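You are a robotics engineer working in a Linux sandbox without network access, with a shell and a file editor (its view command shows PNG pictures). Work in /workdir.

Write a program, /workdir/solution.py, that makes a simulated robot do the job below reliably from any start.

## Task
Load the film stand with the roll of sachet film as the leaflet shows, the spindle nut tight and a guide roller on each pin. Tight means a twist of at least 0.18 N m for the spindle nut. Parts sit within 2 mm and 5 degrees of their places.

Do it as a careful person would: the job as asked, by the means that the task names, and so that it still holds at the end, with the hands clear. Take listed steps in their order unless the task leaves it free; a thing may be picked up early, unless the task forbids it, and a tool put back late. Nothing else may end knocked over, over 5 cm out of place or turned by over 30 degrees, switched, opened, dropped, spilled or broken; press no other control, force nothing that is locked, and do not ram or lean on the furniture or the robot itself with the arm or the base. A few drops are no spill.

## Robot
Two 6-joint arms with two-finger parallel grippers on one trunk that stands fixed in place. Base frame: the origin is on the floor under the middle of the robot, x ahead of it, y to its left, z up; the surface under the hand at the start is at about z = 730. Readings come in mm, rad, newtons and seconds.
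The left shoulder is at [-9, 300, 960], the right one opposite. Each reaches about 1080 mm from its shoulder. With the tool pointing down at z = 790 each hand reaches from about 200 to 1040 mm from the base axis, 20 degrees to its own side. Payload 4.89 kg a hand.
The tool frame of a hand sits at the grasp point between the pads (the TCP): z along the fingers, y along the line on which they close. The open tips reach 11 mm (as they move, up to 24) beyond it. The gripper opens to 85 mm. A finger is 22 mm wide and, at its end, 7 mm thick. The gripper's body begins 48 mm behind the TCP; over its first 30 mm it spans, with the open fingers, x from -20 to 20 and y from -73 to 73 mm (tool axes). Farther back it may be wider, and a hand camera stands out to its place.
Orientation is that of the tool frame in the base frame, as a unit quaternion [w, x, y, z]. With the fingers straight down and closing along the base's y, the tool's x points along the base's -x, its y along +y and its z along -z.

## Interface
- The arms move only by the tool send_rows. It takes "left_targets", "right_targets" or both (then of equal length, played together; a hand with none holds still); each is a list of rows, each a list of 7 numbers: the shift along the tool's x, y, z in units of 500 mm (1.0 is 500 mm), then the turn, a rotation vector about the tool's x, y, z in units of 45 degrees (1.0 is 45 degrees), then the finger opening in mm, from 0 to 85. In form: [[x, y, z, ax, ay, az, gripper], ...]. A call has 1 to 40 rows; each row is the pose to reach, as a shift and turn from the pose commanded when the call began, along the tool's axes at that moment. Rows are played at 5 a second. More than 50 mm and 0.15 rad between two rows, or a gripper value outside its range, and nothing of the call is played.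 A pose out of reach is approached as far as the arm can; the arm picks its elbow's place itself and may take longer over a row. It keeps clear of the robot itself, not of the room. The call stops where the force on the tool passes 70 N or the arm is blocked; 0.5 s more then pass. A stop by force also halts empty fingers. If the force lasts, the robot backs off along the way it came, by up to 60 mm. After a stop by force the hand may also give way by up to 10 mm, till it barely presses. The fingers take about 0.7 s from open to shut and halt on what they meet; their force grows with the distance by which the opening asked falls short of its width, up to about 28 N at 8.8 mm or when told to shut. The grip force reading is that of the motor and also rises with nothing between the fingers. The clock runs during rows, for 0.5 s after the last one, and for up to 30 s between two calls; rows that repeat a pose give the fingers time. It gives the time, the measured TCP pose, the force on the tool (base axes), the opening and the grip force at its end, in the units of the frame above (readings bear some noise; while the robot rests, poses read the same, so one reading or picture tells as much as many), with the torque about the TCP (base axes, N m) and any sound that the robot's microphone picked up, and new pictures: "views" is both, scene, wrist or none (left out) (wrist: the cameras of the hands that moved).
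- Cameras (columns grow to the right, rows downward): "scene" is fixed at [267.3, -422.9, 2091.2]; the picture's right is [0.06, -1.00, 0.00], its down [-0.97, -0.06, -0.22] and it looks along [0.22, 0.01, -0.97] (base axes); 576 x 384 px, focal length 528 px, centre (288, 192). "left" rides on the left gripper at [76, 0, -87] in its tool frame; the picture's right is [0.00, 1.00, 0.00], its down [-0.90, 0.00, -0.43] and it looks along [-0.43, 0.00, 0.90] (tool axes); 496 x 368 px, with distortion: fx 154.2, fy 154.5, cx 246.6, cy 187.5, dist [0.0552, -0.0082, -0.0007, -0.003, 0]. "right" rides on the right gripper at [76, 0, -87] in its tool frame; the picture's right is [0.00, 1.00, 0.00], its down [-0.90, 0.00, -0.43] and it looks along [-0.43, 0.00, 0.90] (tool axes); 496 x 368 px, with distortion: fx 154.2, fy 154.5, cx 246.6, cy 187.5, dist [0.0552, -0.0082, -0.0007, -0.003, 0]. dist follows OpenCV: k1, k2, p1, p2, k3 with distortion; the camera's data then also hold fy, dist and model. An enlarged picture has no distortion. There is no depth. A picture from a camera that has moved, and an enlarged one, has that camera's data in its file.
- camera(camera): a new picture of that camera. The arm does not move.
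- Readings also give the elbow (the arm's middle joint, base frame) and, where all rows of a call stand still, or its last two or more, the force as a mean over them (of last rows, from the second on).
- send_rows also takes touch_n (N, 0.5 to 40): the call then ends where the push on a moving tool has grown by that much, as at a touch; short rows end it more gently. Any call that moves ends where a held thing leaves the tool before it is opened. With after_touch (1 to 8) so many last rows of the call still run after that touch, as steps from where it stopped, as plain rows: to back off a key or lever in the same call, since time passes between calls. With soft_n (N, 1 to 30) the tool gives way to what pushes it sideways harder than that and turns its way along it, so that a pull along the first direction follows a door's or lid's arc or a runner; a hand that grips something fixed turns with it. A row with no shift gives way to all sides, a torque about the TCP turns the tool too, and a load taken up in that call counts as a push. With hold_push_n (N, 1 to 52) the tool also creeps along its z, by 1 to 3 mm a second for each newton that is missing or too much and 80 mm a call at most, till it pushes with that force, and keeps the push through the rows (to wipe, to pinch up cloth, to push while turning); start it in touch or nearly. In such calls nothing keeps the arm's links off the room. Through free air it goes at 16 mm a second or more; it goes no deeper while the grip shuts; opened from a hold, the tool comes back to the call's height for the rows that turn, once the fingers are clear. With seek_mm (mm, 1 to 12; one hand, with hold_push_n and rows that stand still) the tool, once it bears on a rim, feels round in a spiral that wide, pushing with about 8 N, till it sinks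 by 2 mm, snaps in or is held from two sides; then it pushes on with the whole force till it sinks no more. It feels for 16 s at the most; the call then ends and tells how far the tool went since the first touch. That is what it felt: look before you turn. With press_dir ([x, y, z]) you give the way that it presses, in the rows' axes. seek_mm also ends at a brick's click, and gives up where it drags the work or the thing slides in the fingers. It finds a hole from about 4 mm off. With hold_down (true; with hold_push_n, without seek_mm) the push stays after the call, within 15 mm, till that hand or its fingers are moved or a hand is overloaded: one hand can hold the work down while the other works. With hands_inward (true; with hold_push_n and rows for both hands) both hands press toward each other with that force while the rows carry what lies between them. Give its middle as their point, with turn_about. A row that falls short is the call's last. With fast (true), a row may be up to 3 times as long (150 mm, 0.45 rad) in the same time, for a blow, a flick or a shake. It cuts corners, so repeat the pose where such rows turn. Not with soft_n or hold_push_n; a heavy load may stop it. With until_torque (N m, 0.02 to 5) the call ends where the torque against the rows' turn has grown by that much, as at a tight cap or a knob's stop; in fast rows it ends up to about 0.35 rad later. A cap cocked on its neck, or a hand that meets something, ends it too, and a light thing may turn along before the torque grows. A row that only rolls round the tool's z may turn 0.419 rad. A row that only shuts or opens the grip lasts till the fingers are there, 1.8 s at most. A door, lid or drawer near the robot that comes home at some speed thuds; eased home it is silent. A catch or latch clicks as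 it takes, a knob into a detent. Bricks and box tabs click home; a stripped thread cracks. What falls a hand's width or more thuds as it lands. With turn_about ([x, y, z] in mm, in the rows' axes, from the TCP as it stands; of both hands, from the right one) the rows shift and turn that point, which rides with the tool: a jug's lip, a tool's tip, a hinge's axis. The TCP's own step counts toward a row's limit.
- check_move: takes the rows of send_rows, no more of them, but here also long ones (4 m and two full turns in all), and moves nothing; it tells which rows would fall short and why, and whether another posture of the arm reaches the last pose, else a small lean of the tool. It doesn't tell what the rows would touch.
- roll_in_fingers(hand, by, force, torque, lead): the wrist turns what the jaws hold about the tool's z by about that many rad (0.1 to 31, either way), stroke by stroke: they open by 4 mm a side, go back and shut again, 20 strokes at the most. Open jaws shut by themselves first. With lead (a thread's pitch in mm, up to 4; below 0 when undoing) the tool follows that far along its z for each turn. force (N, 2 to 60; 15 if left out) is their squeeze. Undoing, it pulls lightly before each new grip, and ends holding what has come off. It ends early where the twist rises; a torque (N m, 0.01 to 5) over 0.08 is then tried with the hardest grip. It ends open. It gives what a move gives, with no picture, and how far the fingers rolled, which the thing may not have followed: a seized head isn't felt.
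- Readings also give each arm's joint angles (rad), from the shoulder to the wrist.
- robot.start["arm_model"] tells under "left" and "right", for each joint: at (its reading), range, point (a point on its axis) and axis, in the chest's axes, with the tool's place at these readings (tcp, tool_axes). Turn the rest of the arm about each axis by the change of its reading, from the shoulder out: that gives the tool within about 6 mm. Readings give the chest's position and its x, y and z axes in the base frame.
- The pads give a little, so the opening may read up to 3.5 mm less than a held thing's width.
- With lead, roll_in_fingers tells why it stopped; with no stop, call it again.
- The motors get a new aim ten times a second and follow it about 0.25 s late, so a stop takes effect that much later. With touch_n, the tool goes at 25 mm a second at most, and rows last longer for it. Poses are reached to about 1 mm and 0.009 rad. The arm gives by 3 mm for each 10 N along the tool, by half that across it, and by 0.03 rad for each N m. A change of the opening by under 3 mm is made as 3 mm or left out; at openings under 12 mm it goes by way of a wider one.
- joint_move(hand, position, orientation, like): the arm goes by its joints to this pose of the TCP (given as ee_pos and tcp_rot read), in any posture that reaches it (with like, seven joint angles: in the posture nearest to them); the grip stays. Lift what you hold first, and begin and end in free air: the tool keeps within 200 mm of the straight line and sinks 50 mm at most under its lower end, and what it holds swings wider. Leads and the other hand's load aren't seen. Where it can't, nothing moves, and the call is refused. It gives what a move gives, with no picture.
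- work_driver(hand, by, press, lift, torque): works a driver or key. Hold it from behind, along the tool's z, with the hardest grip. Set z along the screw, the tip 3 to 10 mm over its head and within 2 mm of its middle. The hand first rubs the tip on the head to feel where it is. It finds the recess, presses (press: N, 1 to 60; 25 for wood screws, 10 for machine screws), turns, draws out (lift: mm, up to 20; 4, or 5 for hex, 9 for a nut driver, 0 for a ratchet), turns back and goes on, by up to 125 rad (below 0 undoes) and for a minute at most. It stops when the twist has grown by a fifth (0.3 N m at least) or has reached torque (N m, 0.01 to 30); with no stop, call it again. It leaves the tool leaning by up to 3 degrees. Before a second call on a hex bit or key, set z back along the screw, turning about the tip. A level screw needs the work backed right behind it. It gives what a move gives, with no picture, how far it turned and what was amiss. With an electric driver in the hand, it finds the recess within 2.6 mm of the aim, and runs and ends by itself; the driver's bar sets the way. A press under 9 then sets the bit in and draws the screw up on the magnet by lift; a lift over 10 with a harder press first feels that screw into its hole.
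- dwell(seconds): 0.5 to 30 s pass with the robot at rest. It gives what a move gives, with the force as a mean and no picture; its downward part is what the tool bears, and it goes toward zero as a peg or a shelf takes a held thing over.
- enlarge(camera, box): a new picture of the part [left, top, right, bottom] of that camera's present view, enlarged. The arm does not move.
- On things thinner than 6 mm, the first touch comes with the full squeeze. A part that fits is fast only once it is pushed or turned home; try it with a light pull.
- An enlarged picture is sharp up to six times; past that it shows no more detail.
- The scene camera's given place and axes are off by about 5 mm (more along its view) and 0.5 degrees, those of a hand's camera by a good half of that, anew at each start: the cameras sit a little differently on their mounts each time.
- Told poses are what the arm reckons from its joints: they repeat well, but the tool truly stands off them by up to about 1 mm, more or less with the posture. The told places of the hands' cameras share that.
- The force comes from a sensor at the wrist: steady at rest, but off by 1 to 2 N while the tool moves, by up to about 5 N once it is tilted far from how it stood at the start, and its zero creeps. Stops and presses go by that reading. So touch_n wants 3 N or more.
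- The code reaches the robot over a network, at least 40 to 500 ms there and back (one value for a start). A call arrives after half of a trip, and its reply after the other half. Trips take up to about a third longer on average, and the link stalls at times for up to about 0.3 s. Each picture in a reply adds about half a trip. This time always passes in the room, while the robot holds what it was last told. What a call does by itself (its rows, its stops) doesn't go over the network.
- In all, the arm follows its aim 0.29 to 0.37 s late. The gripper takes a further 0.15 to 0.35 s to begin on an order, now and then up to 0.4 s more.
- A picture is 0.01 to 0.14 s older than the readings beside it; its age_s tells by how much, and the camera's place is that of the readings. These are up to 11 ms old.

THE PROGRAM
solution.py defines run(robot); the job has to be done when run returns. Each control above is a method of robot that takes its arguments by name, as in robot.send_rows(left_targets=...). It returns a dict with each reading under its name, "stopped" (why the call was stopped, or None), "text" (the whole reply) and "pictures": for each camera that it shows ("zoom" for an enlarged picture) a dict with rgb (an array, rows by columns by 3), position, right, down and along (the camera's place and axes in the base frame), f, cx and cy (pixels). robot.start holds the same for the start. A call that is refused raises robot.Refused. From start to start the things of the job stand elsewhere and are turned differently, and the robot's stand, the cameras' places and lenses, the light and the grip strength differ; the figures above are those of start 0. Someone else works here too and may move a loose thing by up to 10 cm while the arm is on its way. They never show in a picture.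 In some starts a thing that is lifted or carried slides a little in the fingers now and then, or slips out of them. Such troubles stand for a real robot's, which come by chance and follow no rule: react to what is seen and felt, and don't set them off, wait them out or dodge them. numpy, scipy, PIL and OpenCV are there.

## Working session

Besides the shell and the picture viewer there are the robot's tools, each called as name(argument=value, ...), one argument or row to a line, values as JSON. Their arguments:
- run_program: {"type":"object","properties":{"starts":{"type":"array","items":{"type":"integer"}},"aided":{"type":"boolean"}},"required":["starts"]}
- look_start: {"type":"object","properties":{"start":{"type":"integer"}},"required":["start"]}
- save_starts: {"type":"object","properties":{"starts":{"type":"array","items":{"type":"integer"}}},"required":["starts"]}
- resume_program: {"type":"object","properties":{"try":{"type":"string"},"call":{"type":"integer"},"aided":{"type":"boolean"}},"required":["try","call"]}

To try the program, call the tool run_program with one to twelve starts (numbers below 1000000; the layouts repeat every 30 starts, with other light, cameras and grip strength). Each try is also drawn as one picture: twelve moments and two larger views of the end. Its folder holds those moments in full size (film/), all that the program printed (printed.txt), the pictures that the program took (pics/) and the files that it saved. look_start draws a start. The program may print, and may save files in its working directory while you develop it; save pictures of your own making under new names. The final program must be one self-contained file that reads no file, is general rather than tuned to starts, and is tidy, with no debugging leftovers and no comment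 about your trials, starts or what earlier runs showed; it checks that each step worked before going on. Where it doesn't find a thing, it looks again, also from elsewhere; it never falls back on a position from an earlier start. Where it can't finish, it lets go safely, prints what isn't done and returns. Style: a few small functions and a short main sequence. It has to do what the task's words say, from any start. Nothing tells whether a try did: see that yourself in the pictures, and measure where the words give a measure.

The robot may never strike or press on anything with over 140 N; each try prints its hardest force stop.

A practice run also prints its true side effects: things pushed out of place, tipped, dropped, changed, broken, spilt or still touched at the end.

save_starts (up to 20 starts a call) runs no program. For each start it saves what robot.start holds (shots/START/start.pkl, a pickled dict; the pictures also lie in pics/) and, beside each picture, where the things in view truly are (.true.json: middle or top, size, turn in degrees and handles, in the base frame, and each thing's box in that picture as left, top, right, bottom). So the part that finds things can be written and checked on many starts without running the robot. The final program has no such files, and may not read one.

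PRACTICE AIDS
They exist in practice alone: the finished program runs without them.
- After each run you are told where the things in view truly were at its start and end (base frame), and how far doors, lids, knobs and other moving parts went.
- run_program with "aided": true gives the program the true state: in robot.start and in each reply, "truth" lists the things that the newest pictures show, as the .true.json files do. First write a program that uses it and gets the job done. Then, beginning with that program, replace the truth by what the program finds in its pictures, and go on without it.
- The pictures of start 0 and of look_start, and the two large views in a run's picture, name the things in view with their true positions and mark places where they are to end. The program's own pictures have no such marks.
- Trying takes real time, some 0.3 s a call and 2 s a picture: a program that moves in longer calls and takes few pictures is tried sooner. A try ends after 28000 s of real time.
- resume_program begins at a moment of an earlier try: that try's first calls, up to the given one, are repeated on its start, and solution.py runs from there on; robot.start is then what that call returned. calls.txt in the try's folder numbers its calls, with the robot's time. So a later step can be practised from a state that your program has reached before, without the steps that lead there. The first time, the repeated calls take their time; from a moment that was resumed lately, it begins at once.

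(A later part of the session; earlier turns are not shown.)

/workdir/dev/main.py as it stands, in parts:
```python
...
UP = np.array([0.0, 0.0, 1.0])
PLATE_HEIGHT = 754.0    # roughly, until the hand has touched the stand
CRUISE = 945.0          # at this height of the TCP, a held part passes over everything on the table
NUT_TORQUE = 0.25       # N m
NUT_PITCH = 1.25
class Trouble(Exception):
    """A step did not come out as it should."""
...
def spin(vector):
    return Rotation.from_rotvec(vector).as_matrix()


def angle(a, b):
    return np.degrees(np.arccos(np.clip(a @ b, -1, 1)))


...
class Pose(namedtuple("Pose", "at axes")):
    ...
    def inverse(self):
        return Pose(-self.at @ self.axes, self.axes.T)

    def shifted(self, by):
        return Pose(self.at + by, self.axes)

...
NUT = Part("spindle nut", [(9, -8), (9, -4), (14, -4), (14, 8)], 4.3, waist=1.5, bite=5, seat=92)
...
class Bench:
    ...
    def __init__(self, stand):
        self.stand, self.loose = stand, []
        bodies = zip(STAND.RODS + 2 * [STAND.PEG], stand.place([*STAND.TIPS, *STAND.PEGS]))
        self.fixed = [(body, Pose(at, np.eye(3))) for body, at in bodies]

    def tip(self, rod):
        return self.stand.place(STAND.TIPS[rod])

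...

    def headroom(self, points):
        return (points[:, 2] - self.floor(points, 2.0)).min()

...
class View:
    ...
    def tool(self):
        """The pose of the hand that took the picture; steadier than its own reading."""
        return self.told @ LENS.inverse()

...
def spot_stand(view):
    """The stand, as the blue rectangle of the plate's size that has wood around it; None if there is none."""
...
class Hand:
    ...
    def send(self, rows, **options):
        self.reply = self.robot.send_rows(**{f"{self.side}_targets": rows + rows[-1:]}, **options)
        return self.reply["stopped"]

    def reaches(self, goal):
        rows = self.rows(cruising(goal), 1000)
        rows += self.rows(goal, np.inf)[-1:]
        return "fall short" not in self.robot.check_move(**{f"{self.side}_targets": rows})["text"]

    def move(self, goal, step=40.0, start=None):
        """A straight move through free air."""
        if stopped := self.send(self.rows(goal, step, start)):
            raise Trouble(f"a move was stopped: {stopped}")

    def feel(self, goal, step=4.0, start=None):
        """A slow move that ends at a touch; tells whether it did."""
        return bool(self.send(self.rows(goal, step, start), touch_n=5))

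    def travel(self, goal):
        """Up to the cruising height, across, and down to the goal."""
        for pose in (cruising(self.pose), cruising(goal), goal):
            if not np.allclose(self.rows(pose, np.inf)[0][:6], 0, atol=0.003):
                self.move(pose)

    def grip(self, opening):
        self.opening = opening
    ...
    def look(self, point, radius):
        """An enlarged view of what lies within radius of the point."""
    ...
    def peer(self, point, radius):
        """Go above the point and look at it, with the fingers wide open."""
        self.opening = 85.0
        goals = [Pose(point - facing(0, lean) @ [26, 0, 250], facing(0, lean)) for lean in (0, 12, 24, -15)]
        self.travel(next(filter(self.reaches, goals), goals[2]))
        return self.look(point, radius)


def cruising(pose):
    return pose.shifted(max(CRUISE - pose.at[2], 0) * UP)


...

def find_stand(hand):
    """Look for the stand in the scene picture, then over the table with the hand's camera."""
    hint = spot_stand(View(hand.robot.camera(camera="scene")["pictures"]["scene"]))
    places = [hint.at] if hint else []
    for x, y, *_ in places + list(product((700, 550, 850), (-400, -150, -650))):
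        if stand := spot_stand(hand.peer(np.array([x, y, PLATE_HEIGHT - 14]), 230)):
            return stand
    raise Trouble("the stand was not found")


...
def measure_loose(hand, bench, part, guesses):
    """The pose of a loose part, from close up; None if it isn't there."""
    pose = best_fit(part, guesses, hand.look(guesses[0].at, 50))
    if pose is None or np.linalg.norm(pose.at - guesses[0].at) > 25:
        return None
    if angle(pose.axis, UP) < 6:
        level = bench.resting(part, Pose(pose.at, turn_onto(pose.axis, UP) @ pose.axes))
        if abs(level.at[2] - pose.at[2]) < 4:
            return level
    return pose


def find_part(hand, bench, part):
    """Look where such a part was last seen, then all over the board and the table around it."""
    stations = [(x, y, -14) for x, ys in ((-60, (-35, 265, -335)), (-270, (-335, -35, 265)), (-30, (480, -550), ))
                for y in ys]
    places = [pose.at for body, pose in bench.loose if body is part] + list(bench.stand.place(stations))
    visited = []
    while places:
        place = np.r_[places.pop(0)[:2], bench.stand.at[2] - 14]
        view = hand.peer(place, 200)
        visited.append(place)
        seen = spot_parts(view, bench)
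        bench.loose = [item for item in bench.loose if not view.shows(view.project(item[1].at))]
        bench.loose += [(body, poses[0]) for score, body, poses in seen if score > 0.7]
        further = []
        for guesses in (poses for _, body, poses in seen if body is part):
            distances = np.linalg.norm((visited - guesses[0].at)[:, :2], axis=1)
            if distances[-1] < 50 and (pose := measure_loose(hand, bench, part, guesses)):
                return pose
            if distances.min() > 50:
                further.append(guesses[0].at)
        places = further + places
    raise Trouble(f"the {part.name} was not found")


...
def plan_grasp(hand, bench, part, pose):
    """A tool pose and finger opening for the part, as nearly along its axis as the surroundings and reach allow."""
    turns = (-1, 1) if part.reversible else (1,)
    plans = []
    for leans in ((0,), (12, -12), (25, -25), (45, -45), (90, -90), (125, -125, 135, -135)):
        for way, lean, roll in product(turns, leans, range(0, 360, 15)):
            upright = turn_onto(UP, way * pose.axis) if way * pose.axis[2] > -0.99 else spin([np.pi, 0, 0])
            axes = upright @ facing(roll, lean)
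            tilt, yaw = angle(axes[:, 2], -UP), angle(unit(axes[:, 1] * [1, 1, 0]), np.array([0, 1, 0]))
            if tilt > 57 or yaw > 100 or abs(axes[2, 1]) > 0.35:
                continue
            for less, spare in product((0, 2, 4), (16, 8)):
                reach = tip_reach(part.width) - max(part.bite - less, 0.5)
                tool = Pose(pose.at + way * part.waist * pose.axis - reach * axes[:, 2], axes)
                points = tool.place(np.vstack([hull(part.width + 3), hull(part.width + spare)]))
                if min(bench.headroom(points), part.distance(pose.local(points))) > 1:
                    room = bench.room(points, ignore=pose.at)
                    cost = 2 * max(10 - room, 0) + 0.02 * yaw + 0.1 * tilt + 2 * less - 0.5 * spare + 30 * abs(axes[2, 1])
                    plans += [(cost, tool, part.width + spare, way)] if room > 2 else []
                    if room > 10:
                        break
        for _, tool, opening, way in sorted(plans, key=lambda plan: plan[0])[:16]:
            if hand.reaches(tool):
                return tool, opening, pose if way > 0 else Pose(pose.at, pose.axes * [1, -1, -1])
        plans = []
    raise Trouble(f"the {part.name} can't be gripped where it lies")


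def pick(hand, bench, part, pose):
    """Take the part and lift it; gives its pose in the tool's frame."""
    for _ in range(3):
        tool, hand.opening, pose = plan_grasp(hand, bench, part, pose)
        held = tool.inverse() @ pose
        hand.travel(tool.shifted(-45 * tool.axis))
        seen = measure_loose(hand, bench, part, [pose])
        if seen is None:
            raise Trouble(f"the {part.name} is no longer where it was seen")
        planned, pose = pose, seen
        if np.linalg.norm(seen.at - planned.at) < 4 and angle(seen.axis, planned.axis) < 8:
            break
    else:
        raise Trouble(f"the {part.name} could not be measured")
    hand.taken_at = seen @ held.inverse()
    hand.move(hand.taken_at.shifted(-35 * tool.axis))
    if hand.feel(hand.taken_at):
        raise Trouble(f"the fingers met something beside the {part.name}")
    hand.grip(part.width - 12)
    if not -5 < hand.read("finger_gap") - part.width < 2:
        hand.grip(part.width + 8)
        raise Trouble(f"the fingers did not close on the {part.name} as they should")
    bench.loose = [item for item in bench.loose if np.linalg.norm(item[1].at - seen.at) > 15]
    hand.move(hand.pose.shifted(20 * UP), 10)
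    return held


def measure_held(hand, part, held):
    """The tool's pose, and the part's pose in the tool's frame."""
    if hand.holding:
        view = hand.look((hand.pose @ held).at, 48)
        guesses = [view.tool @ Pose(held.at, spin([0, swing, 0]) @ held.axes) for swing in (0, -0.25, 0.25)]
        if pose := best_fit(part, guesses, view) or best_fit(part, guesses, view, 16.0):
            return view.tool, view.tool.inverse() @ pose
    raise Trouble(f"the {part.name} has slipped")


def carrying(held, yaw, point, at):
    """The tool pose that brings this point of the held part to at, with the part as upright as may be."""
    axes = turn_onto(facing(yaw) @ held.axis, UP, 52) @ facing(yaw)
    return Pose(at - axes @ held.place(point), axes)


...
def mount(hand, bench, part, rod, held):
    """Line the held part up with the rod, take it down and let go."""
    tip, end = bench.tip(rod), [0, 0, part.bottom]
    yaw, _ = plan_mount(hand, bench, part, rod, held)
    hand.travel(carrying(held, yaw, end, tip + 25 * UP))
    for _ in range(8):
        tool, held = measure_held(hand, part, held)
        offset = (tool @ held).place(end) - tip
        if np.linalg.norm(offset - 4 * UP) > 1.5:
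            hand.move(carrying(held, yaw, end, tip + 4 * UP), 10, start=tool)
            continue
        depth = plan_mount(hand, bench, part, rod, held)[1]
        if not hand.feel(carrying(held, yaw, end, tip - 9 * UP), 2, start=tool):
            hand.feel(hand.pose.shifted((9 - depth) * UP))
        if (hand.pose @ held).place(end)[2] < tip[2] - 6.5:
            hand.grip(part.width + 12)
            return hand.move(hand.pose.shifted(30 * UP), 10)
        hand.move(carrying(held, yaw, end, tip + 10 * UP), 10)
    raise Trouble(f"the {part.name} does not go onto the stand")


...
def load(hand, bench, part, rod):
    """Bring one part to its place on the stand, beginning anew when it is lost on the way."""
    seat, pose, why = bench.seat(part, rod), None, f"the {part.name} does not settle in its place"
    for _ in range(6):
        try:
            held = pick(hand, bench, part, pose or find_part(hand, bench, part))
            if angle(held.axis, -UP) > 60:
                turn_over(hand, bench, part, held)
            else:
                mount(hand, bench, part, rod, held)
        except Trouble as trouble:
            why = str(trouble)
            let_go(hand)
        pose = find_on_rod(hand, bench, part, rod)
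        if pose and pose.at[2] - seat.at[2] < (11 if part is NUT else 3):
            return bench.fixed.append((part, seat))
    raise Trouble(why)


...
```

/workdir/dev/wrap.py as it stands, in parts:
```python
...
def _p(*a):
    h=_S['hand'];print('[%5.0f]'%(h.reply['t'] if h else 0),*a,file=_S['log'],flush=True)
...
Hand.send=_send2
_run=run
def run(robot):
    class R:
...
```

View /workdir/dev/m.png

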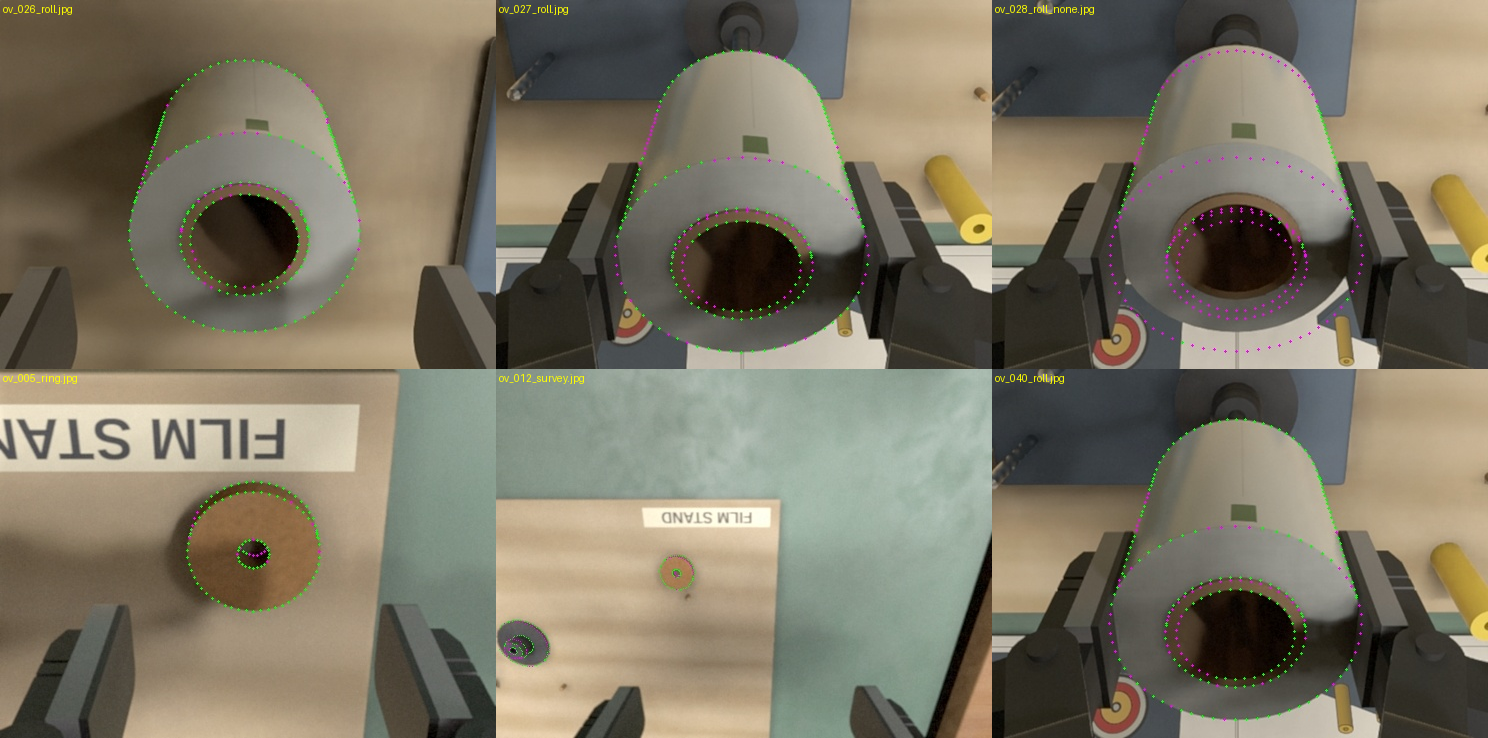

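```bash
cd /workdir; python3 - <<'E'
import sys;sys.path.insert(0,'dev');from ed import Ed
rep=Ed()
rep('''        self.stand, self.loose = stand, []
''','''        self.stand, self.loose, self.failed_grasps = stand, [], []
''')
rep('''        return self.reply["stopped"]

    def reaches(self, goal):
        rows = self.rows(cruising(goal), 1000)
        rows += self.rows(goal, np.inf)[-1:]
        return''','''        if "out of reach" in self.reply["text"]:
            raise Trouble("a pose was out of reach")
        return self.reply["stopped"]

    def reaches(self, *goals):
        """Whether the arm can come down from the cruising height and pass through the goals."""
        rows = self.rows(cruising(goals[0]), 1000)
        for start, goal in zip((cruising(goals[0]), *goals), goals):
            rows += [self.rows(goal.shifted(rest * (start.at - goal.at)), np.inf)[-1] for rest in (0.8, 0.6, 0.4, 0.2, 0)]
        return''')
rep('''    def feel(self, goal, step=4.0, start=None):
        """A slow move that ends at a touch; tells whether it did."""
        return bool(self.send(self.rows(goal, step, start), touch_n=5))
''','''    def feel(self, goal, step=4.0, start=None, force=5):
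        """A slow move that ends at a touch; tells whether it did."""
        return bool(self.send(self.rows(goal, step, start), touch_n=force))
''')
rep('''                self.move(pose)

    def grip''','''                self.move(pose, 20 if self.holding else 40)

    def grip''')
rep('''        self.travel(next(filter(self.reaches, goals), goals[2]))
        return self.look(point, radius)
''','''        goal = next(filter(self.reaches, goals), None)
        if goal:
            self.travel(goal)
        return self.look(point, radius) if goal else None
''')
rep('''        """Go above the point and look at it, with the fingers wide open."""''','''        """Go above the point and look at it, with the fingers wide open; None if it is too far."""''')
rep('''        if stand := spot_stand(hand.peer(np.array([x, y, PLATE_HEIGHT - 14]), 230)):
            return stand''','''        view = hand.peer(np.array([x, y, PLATE_HEIGHT - 14]), 230)
        if stand := view and spot_stand(view):
            return stand''')
rep('''    stations = [(x, y, -14) for x, ys in ((-60, (-35, 265, -335)), (-270, (-335, -35, 265)), (-30, (480, -550), ))
                for y in ys]
''','''    stations = [(x, y, -14) for x, ys in SEARCH_ROWS for y in ys]
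''')
rep('''def find_stand(hand):''','''SEARCH_ROWS = ((-40, (-35, 265, -335)), (-270, (-335, -35, 265)), (80, (415, 115, -185, -485)), (-130, (-520, 480)))


def find_stand(hand):''')
rep('''        view = hand.peer(place, 200)
        visited.append(place)
''','''        view = hand.peer(place, 200)
        visited.append(place)
        if view is None:
            continue
''')
rep("if abs(level.at[2] - pose.at[2]) < 4:","if abs(level.at[2] - pose.at[2]) < 6:")
rep('''            if hand.reaches(tool):
                return tool, opening''','''            if not bench.has_failed(tool) and hand.reaches(tool.shifted(-STANDOFF * tool.axis), tool):
                return tool, opening''')
rep("hand.travel(tool.shifted(-45 * tool.axis))","hand.travel(tool.shifted(-STANDOFF * tool.axis))")
rep("NUT_TORQUE = 0.25 ","STANDOFF = 45.0         # from this far back the hand looks at a part before it takes it\nNUT_TORQUE = 0.25 ")
rep('''    def headroom(self, points):''','''    def has_failed(self, tool):
        return any(np.linalg.norm(tool.at - other.at) < 8 and np.linalg.norm(tool.axes - other.axes) < 0.2
                   for other in self.failed_grasps)

    def headroom(self, points):''')
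rep('''        held = tool.inverse() @ pose
        hand.travel(''','''        held = tool.inverse() @ pose
        bench.failed_grasps.append(tool)
        hand.travel(''')
rep('''    bench.loose = [item for item in bench.loose if np.linalg.norm(item[1].at - seen.at) > 15]
''','''    bench.failed_grasps.clear()
    bench.loose = [item for item in bench.loose if np.linalg.norm(item[1].at - seen.at) > 15]
''')
rep('''        planned, pose = pose, seen
        if np.linalg.norm(seen.at - planned.at) < 4 and angle(seen.axis, planned.axis) < 8:
            break
''','''        if np.linalg.norm(seen.at - pose.at) < 4 and angle(seen.axis, pose.axis) < 8:
            break
        bench.failed_grasps.pop()
        pose = seen
''')
rep('''        guesses = [view.tool @ Pose(held.at, spin([0, swing, 0]) @ held.axes) for swing in (0, -0.25, 0.25)]
''','''        guesses = [(view.tool @ Pose(held.at, spin([0, swing, 0]) @ held.axes)).shifted(-sag * UP)
                   for sag, swing in product((0, 4, 8, 13), (0, -0.25, 0.25))]
''')
rep('''            hand.move(carrying(held, yaw, end, tip + 4 * UP), 10, start=tool)
''','''            hand.feel(carrying(held, yaw, end, tip + 4 * UP), 5, start=tool)
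''')
rep("tip - 9 * UP), 2, start=tool):","tip - 9 * UP), 2, start=tool, force=9):")
rep("(11 if part is NUT else 3)","(11 if part is NUT else 4)")
rep=Ed('dev/wrap.py')
rep("_run=run\n",'''DROP=False
if DROP:
    _mount=mount;_done=set()
    def mount(hand,bench,part,rod,held):
        if (part,rod) not in _done and np.random.rand()<.7:
            _done.add((part,rod))
            hand.move(cruising(hand.pose),20)
            goal=cruising(Pose(np.r_[bench.tip(rod)[:2],900],hand.pose.axes));rows=hand.rows(goal,20)
            k=np.random.randint(len(rows))
            for r in rows[k:]: r[6]=min(85.,part.width+20.)
            hand.opening=rows[-1][6];hand.send(rows);_p('TESTDROP',part.name,k,len(rows))
            raise Trouble('test drop')
        return _mount(hand,bench,part,rod,held)
_run=run
''')
E
cat dev/main.py dev/wrap.py | sed 's/^DROP=False/DROP=True/' > solution.py
```

```text
(no output)
```

run_program(
  starts=[138,134,135,136,137,139],
)

```text
start 138: the program ran to its end; ended at 352 s after 278 calls; force stops 0; side effects: none; picture: runs/019_start138/film.png
truly, at the start (base frame, mm): cork brake ring middle [460.0, -460.0, 742.0], turned 75.0 degrees; flanged hub middle [722.0, -112.0, 750.0], turned 162.0 degrees; film roll middle [544.0, -735.0, 771.0], turned 33.0 degrees; clamping cone middle [543.0, -390.0, 750.0], turned -72.0 degrees; guide roller middle [761.0, -181.0, 771.0], turned 14.0 degrees; guide roller middle [490.0, -7.0, 771.0], turned 144.0 degrees; spindle nut middle [599.0, -550.0, 748.0], turned -50.0 degrees; film stand base middle [635.0, -410.0, 798.0], turned -90.0 degrees; film stand work board middle [625.0, -410.0, 741.0], turned -90.0 degrees; kitchen scale tare button middle [564.0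, 395.0, 779.0], slid to -0.0 (shut 0.0, open 2.0)
truly, at the end (base frame, mm): cork brake ring middle [635.0, -375.0, 758.0], turned 150.0 degrees; flanged hub middle [635.0, -375.0, 772.0], turned 168.0 degrees; film roll middle [636.0, -375.0, 797.0], turned 7.0 degrees; clamping cone middle [522.0, -384.0, 750.0], turned -103.0 degrees; guide roller middle [761.0, -181.0, 771.0], turned 14.0 degrees; guide roller middle [490.0, -7.0, 771.0], turned 144.0 degrees; spindle nut middle [599.0, -550.0, 748.0], turned -50.0 degrees; film stand base middle [635.0, -410.0, 798.0], turned -90.0 degrees; film stand work board middle [625.0, -410.0, 741.0], turned -90.0 degrees; film stand leaflet middle [897.0, -410.0, 863.0], turned -90.0 degrees; kitchen scale tare button middle [564.0, 395.0, 779.0], slid to -0.0 (shut 0.0, open 2.0); kitchen scale middle [650.0, 450.0, 769.0], turned -90.0 degrees
truly, parts that move: kitchen scale tare button slides from 0 (shut) to 2 (open) mm: -0 at the start, -0 to -0 on the way, -0 at the end
Not done: clamping cone, spindle nut, guide roller, guide roller (the clamping cone can't be gripped where it lies).

start 134: the program ran to its end; ended at 484 s after 443 calls; force stops 5, the hardest at 70 N; side effects: film roll on the floor; picture: runs/019_start134/film.png
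truly, at the start (base frame, mm): cork brake ring middle [583.0, -70.0, 744.0], turned 5.0 degrees; flanged hub middle [632.0, 15.0, 750.0], turned -101.0 degrees; film roll middle [590.0, -668.0, 771.0], turned 1.0 degrees; clamping cone middle [452.0, -327.0, 740.0], turned 127.0 degrees; guide roller middle [746.0, -236.0, 771.0], turned -118.0 degrees; guide roller middle [471.0, -43.0, 771.0], turned -17.0 degrees; spindle nut middle [710.0, -539.0, 748.0], turned -104.0 degrees; film stand base middle [635.0, -360.0, 798.0], turned -90.0 degrees; film stand work board middle [625.0, -360.0, 741.0], turned -90.0 degrees
truly, at the end (base frame, mm): cork brake ring middle [635.0, -325.0, 758.0], turned 12.0 degrees; flanged hub middle [635.0, -325.0, 772.0], turned -101.0 degrees; film roll middle [138.0, -235.0, 26.0], turned -75.0 degrees; clamping cone middle [452.0, -327.0, 740.0], turned 127.0 degrees; guide roller middle [746.0, -236.0, 771.0], turned -118.0 degrees; guide roller middle [471.0, -43.0, 771.0], turned -17.0 degrees; spindle nut middle [710.0, -539.0, 748.0], turned -104.0 degrees; film stand base middle [635.0, -360.0, 798.0], turned -90.0 degrees; film stand work board middle [625.0, -360.0, 741.0], turned -90.0 degrees; film stand leaflet middle [904.0, -452.0, 863.0], turned -90.0 degrees; kitchen scale tare button middle [564.0, 445.0, 779.0], slid to -0.0 (shut 0.0, open 2.0); kitchen scale middle [650.0, 500.0, 769.0], turned -90.0 degrees
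truly, parts that move: kitchen scale tare button slides from 0 (shut) to 2 (open) mm: -0 at the start, -0 to -0 on the way, -0 at the end
Not done: film roll, clamping cone, spindle nut, guide roller, guide roller (a move was stopped: stopped in row 7 (right hand): the force on the tool passed its limit at 70 N (the readings are from after the stop); the commanded pose is now the measured one).

start 135: the program ran to its end; ended at 1099 s after 458 calls; force stops 0; side effects: film roll was dropped, not set down; film nut was dropped, not set down; picture: runs/019_start135/film.png
truly, at the start (base frame, mm): cork brake ring middle [521.0, -71.0, 744.0], turned 62.0 degrees; flanged hub middle [698.0, -109.0, 750.0], turned 103.0 degrees; film roll middle [515.0, -761.0, 771.0], turned 38.0 degrees; clamping cone middle [754.0, -645.0, 750.0], turned -160.0 degrees; guide roller middle [727.0, -488.0, 771.0], turned 116.0 degrees; guide roller middle [489.0, -367.0, 771.0], turned -79.0 degrees; spindle nut middle [490.0, -431.0, 748.0], turned 15.0 degrees; film stand base middle [635.0, -460.0, 798.0], turned -90.0 degrees; film stand work board middle [625.0, -460.0, 741.0], turned -90.0 degrees
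truly, at the end (base frame, mm): cork brake ring middle [635.0, -425.0, 758.0], turned 49.0 degrees; flanged hub middle [635.0, -425.0, 772.0], turned 101.0 degrees; film roll middle [636.0, -425.0, 797.0], turned 44.0 degrees; clamping cone middle [635.0, -425.0, 827.0], turned 122.0 degrees; guide roller middle [727.0, -488.0, 771.0], turned 116.0 degrees; guide roller middle [489.0, -367.0, 771.0], turned -79.0 degrees; spindle nut middle [635.0, -425.0, 846.0], turned -38.0 degrees; film stand base middle [635.0, -460.0, 798.0], turned -90.0 degrees; film stand work board middle [625.0, -460.0, 741.0], turned -90.0 degrees; film stand leaflet middle [903.0, -411.0, 863.0], turned -89.0 degrees; kitchen scale tare button middle [564.0, 345.0, 779.0], slid to -0.0 (shut 0.0, open 2.0); kitchen scale middle [650.0, 400.0, 769.0], turned -90.0 degrees
truly, parts that move: kitchen scale tare button slides from 0 (shut) to 2 (open) mm: -0 at the start, -0 to -0 on the way, -0 at the end
Not done: spindle nut, guide roller, guide roller (the nut is not tight).

start 136: the program ran to its end; ended at 812 s after 546 calls; force stops 0; side effects: none; picture: runs/019_start136/film.png
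truly, at the start (base frame, mm): cork brake ring middle [469.0, -152.0, 744.0], turned -73.0 degrees; flanged hub middle [662.0, -144.0, 750.0], turned -36.0 degrees; film roll middle [499.0, -520.0, 771.0], turned -57.0 degrees; clamping cone middle [666.0, -667.0, 750.0], turned 80.0 degrees; guide roller middle [733.0, -181.0, 771.0], turned -30.0 degrees; guide roller middle [533.0, -30.0, 771.0], turned -21.0 degrees; spindle nut middle [529.0, -747.0, 748.0], turned 13.0 degrees; film stand base middle [635.0, -460.0, 798.0], turned -90.0 degrees; film stand work board middle [625.0, -460.0, 741.0], turned -90.0 degrees
truly, at the end (base frame, mm): cork brake ring middle [635.0, -425.0, 758.0], turned 169.0 degrees; flanged hub middle [635.0, -425.0, 772.0], turned -27.0 degrees; film roll middle [636.0, -425.0, 797.0], turned 45.0 degrees; clamping cone middle [635.0, -425.0, 827.0], turned 6.0 degrees; guide roller middle [657.0, -532.0, 785.0], turned -76.0 degrees; guide roller middle [609.0, -500.0, 785.0], turned 9.0 degrees; spindle nut middle [635.0, -425.0, 846.0], turned -8.0 degrees; film stand base middle [635.0, -460.0, 798.0], turned -90.0 degrees; film stand work board middle [625.0, -460.0, 741.0], turned -90.0 degrees; kitchen scale tare button middle [564.0, 345.0, 779.0], slid to -0.0 (shut 0.0, open 2.0); kitchen scale middle [650.0, 400.0, 769.0], turned -90.0 degrees
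truly, parts that move: kitchen scale tare button slides from 0 (shut) to 2 (open) mm: -0 at the start, -0 to -0 on the way, -0 at the end
The film stand is loaded.

start 137: the program ran to its end; ended at 460 s after 326 calls; force stops 0; side effects: none; picture: runs/019_start137/film.png
truly, at the start (base frame, mm): cork brake ring middle [507.0, -327.0, 744.0], turned 29.0 degrees; flanged hub middle [653.0, -61.0, 750.0], turned -95.0 degrees; film roll middle [491.0, -545.0, 771.0], turned 69.0 degrees; clamping cone middle [545.0, -656.0, 750.0], turned 119.0 degrees; guide roller middle [733.0, -318.0, 771.0], turned -94.0 degrees; guide roller middle [552.0, -99.0, 771.0], turned 69.0 degrees; spindle nut middle [718.0, -433.0, 748.0], turned -35.0 degrees; film stand base middle [635.0, -360.0, 798.0], turned -90.0 degrees; film stand work board middle [625.0, -360.0, 741.0], turned -90.0 degrees
truly, at the end (base frame, mm): cork brake ring middle [635.0, -325.0, 758.0], turned 38.0 degrees; flanged hub middle [635.0, -325.0, 772.0], turned -98.0 degrees; film roll middle [636.0, -325.0, 797.0], turned 70.0 degrees; clamping cone middle [635.0, -325.0, 827.0], turned 119.0 degrees; guide roller middle [733.0, -318.0, 771.0], turned -94.0 degrees; guide roller middle [552.0, -99.0, 771.0], turned 69.0 degrees; spindle nut middle [705.0, -389.0, 754.0], turned -83.0 degrees; film stand base middle [635.0, -360.0, 798.0], turned -90.0 degrees; film stand work board middle [625.0, -360.0, 741.0], turned -90.0 degrees; film stand leaflet middle [897.0, -360.0, 863.0], turned -90.0 degrees; kitchen scale tare button middle [564.0, 445.0, 779.0], slid to -0.0 (shut 0.0, open 2.0); kitchen scale middle [650.0, 500.0, 769.0], turned -90.0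 degrees
truly, parts that move: kitchen scale tare button slides from 0 (shut) to 2 (open) mm: -0 at the start, -0 to -0 on the way, -0 at the end
Not done: spindle nut, guide roller, guide roller (there is no room to turn the spindle nut over).

start 139: the program ran to its end; ended at 658 s after 348 calls; force stops 0; side effects: none; picture: runs/019_start139/film.png
truly, at the start (base frame, mm): cork brake ring middle [477.0, -178.0, 744.0], turned 62.0 degrees; flanged hub middle [726.0, -242.0, 750.0], turned 164.0 degrees; film roll middle [468.0, -541.0, 771.0], turned 1.0 degrees; clamping cone middle [591.0, -575.0, 750.0], turned -121.0 degrees; guide roller middle [736.0, -128.0, 771.0], turned 162.0 degrees; guide roller middle [543.0, -115.0, 771.0], turned 10.0 degrees; spindle nut middle [730.0, -619.0, 748.0], turned -146.0 degrees; film stand base middle [635.0, -410.0, 798.0], turned -90.0 degrees; film stand work board middle [625.0, -410.0, 741.0], turned -90.0 degrees
truly, at the end (base frame, mm): cork brake ring middle [635.0, -375.0, 758.0], turned 100.0 degrees; flanged hub middle [635.0, -375.0, 772.0], turned 128.0 degrees; film roll middle [636.0, -374.0, 797.0], turned 1.0 degrees; clamping cone middle [635.0, -375.0, 827.0], turned -122.0 degrees; guide roller middle [657.0, -482.0, 785.0], turned 169.0 degrees; guide roller middle [609.0, -450.0, 785.0], turned 40.0 degrees; spindle nut middle [635.0, -375.0, 846.0], turned -169.0 degrees; film stand base middle [635.0, -410.0, 798.0], turned -90.0 degrees; film stand work board middle [625.0, -410.0, 741.0], turned -90.0 degrees; kitchen scale tare button middle [564.0, 395.0, 779.0], slid to -0.0 (shut 0.0, open 2.0); kitchen scale middle [650.0, 450.0, 769.0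], turned -90.0 degrees
truly, parts that move: kitchen scale tare button slides from 0 (shut) to 2 (open) mm: -0 at the start, -0 to -0 on the way, -0 at the end
The film stand is loaded.
```

```bash
cd /workdir; python3 dev/sum.py 019 | sed 's/the //g' | cut -c1-700; f() { grep -v "None $" | grep -v "mount plan" | cut -c1-200; }; echo == 138; awk '/TESTDROP clamping/{f=1} f' runs/019_start138/log.txt | f | head -8; echo == 134;  awk '/TESTDROP film/{f=1} f' runs/019_start134/log.txt | f | grep -v survey | head -8; grep -B3 -m1 "70 N" runs/019_start134/log.txt | f; echo == 135;  awk '/TESTDROP spindle/{f=1} f' runs/019_start135/log.txt | f | grep -v "fit#" | head -24; echo == 137;  awk '/TESTDROP spindle/{f=1} f' runs/019_start137/log.txt | f | head -12
```

```text
134 | S([   53]       ! [ 635.4 -324.7  944.9] F [0.1 0.3 0.5] ['heard: thud']), ring z0.6, S([  125]       ! [ 635.1 -324.5  944.6] F [-0.2  0.3  0.9] ['heard: thud']), hub z0.7, S([  205]       ! [ 635.  -324.9  945.4] F [ 0.2 -0.4  0. ] ['heard: thud, thud']), T(a move was stopped: stopped in row 7 (right hand): force@254), T(a move was stopped: stopped in row 7 (right hand): force@312), T(a move was stopped: stopped in row 7 (right hand): force@367), T(a move was stopped: stopped in row 7 (right hand): force@417), T(a move was stopped: stopped in row 7 (right hand): force@474), 484s
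135 | S([   62]       ! [ 636.4 -424.4  945.2] F [0.2 0.9 0.7] ['heard: thud']), ring z0.3, S([  141]       ! [ 637.3 -425.8  944.4] F [0.2 0.8 0.6] ['heard: thud']), T(a move was stopped: stopped in row 5 (right hand): held @170), hub z0.2, S([  260]       ! [ 633.7 -425.   944.9] F [-0.4 -0.1  0.5] ['heard: thud']), S(d', 'stopped in row 8 (right hand): held thing left tool; commanded pose is now measured one']), T(a move was stopped: stopped in row 8 (right hand): held @290), roll z0.8, S([  367]       ! [ 635.9 -425.3  943.7] F [ 0.7 -0.5  0.4] ['heard: thud']), cone z0.3, S([  444]       ! [ 635.1 -424.5  944.5] F [-0.1  0.2  0.7] ['heard: thud']), nut slid4 z0.7, ROLL:6.109 3 grip shut
136 | S([   63]       ! [ 634.9 -425.   944.2] F [-0.5 -0.2  0.1] ['heard: thud']), T(brake ring can't be gripped where it lies@76), T(brake ring can't be gripped where it lies@76), T(brake ring can't be gripped where it lies@86), T(brake ring can't be gripped where it lies@86), T(brake ring can't be gripped where it lies@97), T(brake ring can't be gripped where it lies@97), S(d', 'stopped in row 8 (right hand): held thing left tool; commanded pose is now measured one']), T(a move was stopped: stopped in row 8 (right hand): held @124), ring z0.6, S([  197]       ! [ 635.2 -424.6  945.3] F [ 0.2  0.5 -0.1] ['heard: thud']), hub z0.6, S([  268]       ! [ 635.6 -424.6  944.6] F [-0.4  0.4  0. ]
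137 | S([   56]       ! [ 634.8 -326.1  945.4] F [ 0.5  0.6 -0.9] ['heard: thud']), ring z0.9, hub z0.6, roll z1., cone z-0., S([  262]       ! [ 635.  -326.   944.8] F [ 0.3  0.3 -0.8] ['heard: thud']), T(there is no room to turn spindle nut over@284), T(there is no room to turn spindle nut over@325), T(a move was stopped: stopped in row 4 (right hand): held @367), T(there is no room to turn spindle nut over@394), T(there is no room to turn spindle nut over@438), 460s
138 | S([   60]       ! [ 635.2 -375.1  944.3] F [-0.6  0.3 -0.2] ['heard: thud']), ring slid2 z0.6, S([  137]       ! [ 635.6 -374.6  944.8] F [ 0.   0.4 -0.2] ['heard: thud']), hub z0.4, S([  219]       ! [ 633.8 -374.4  944.5] F [-0.2 -0.5  0.4] ['heard: thud']), roll z1.3, S([  296]       ! [ 635.4 -374.5  945. ] F [-0.5 -0.1  0.3] ['heard: thud']), T(clamping cone can't be gripped where it lies@306), T(clamping cone can't be gripped where it lies@306), T(clamping cone can't be gripped where it lies@315), T(clamping cone can't be gripped where it lies@315), T(clamping cone can't be gripped where it lies@325), T(clamping cone can't be gripped where it lies@325), T(clamping cone can't be g
139 | T(brake ring is no longer where it was seen@60), ring z0.4, hub z0.5, cone z0.1, nut z8.5, tight, S([  553]       ! [ 610.2 -450.7  945.8] F [-0.3  0.   0.1] ['heard: thud']), roller z1.7, roller z1.6, 658s
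== 138
[  296] TESTDROP clamping cone 1 5
[  298] on rod clamping cone None
[  302]    survey#52 nut 1.00 [ 600 -550  748] t0; cone 0.93 [ 524 -385  750] t0; roller 0.74 [ 755 -185  772] t20
[  306]    survey#53 cone 0.99 [ 521 -384  750] t0; nut 0.95 [ 600 -549  748] t0
[  306]    fit#54 clamping cone [ 522.6 -383.6  750.3] tilt 179.7 agr 0.79 d [1.1 0.  0. ]
[  306] TROUBLE in plan_grasp : the clamping cone can't be gripped where it lies
[  306] TROUBLE in pick : the clamping cone can't be gripped where it lies
[  312] on rod clamping cone None
== 134
[  204] TESTDROP film roll 12 18
[  205]       ! [ 635.  -324.9  945.4] F [ 0.2 -0.4  0. ] ['heard: thud, thud']
[  206] on rod film roll None
[  254]       ! [  572.8 -1008.7   991.7] F [1.  5.1 1.1] ['stops so far: 1, the hardest at 70 N', 'stopped in row 7 (right hand): the force on the tool passed its limit at 70 N (the readings are from
[  254] TROUBLE in find_part : a move was stopped: stopped in row 7 (right hand): the force on the tool passed its limit at 70 N (the readings are from after the stop); the commanded pose is now the m
[  256]       ! [  573.1 -1006.8   990.6] F [-1.8  9.4 -1.3] ['stops so far: 1, the hardest at 70 N']
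[  260]       ! [ 632.3 -326.4  948.8] F [-0.1  1.1  0. ] ['stops so far: 1, the hardest at 70 N']
[  261]       ! [ 635.6 -325.1  911.1] F [-0.3  0.3  0.7] ['stops so far: 1, the hardest at 70 N']
[  244]    survey#51 nut 1.04 [ 712 -540  748] t0
[  248]    survey#52 
[  252]    survey#53 nut 0.94 [ 710 -539  748] t0; roll 0.56 [  620 -1101   770] t42
[  254]       ! [  572.8 -1008.7   991.7] F [1.  5.1 1.1] ['stops so far: 1, the hardest at 70 N', 'stopped in row 7 (right hand): the force on the tool passed its limit at 70 N (the readings are from
== 135
[  444] TESTDROP spindle nut 5 8
[  448] on rod spindle nut None
[  454]    survey#87 roller 1.01 [ 729 -488  770] t0
[  457]    survey#88 roller 1.03 [ 729 -488  770] t0; nut 0.94 [ 500 -437  748] t0; roller 0.90 [ 490 -367  770] t0; nut 0.54 [ 819 -586  738] t0
[  461]    survey#89 nut 1.01 [ 500 -438  748] t0; roller 0.94 [ 491 -366  770] t0; roller 0.89 [ 726 -487  770] t0; nut 0.86 [ 730 -487  753] t90
[  461] grasp spindle nut [ 501.4 -438.6  744.9] tilt 9.5 tool z [0.15, -0.06, -0.99] y [0.7, 0.71, 0.06] open 44.0 room 20.3 head 0.8
[  467] grasp spindle nut [ 500.  -438.5  747.5] tilt 0.0 tool z [0.0, -0.0, -1.0] y [0.5, 0.87, 0.0] open 44.0 room 14.4 head 4.5
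[  480] picked gap 27.2 force 42.1
[  486]    held [ 0.9 -0.  24.4] axis [-0.006, 0.005, -1.0] change [ 0.9 -0.   3.5]
[  489]    held [ 0.9 -0.  24.3] axis [-0.005, 0.004, -1.0] change [ 0.  -0.  -0.1]
[  500] on rod spindle nut [-1.6 -0.   0.7] tilt 1.6
[  503] on rod spindle nut [-1.5  0.1  0.9] tilt 5.2
[  506] rolled 18.675 7 None [634.1, -425.3, 868.3] []
[  582] on rod spindle nut [-2.2 -0.   2.2] tilt 1.0
[  586] rolled 18.675 7 None [634.9, -425.6, 869.7] []
[  661] on rod spindle nut [-2.6  0.   2.1] tilt 5.7
[  665] rolled 18.675 7 None [634.8, -425.6, 868.2] []
[  740] on rod spindle nut [-3.  -0.   3.1] tilt 2.4
[  744] rolled 18.5 7 None [635.5, -425.1, 870.0] []
[  819] on rod spindle nut [-2.   0.1  1.2] tilt 1.5
[  823] rolled 18.5 7 None [634.6, -425.4, 868.3] []
[  897] on rod spindle nut [-2.7  0.4  2.5] tilt 2.8
[  901] rolled 18.675 7 None [635.5, -424.9, 869.2] []
[  977] on rod spindle nut [-2.9  0.2  4.5] tilt 2.0
== 137
[  262] TESTDROP spindle nut 1 7
[  264] on rod spindle nut None
[  267]    survey#41 roller 0.99 [ 736 -319  771] t0; nut 0.93 [ 710 -388  752] t42; nut 0.64 [ 822 -380  742] t42
[  271]    survey#42 roller 0.97 [ 735 -318  771] t0; nut 0.88 [ 709 -387  754] t90; nut 0.56 [ 825 -373  744] t65
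[  271]    fit#43 spindle nut [ 707.4 -386.9  756.6] tilt 89.9 agr 0.57 d [-1.4  0.1  3. ]
[  271] grasp spindle nut [ 707.4 -386.9  756.6] tilt 89.9 tool z [-0.01, 0.08, -1.0] y [-0.18, 0.98, 0.08] open 44.0 room 10.0 head 10.2
[  276]    fit#44 spindle nut [ 707.2 -387.2  754.1] tilt 91.6 agr 0.57 d [-0.1 -0.3 -2.6]
[  284] picked gap 28.0 force 37.7
[  284] TROUBLE in turn_over : there is no room to turn the spindle nut over
[  295]       ! [ 709.5 -389.3  773.3] F [-0.5  1.1 -1. ] ['stopped in row 36 (right hand): the forc..']
[  304] on rod spindle nut None
[  308]    survey#46 roller 0.98 [ 736 -319  771] t0; nut 0.93 [ 710 -389  752] t42
```

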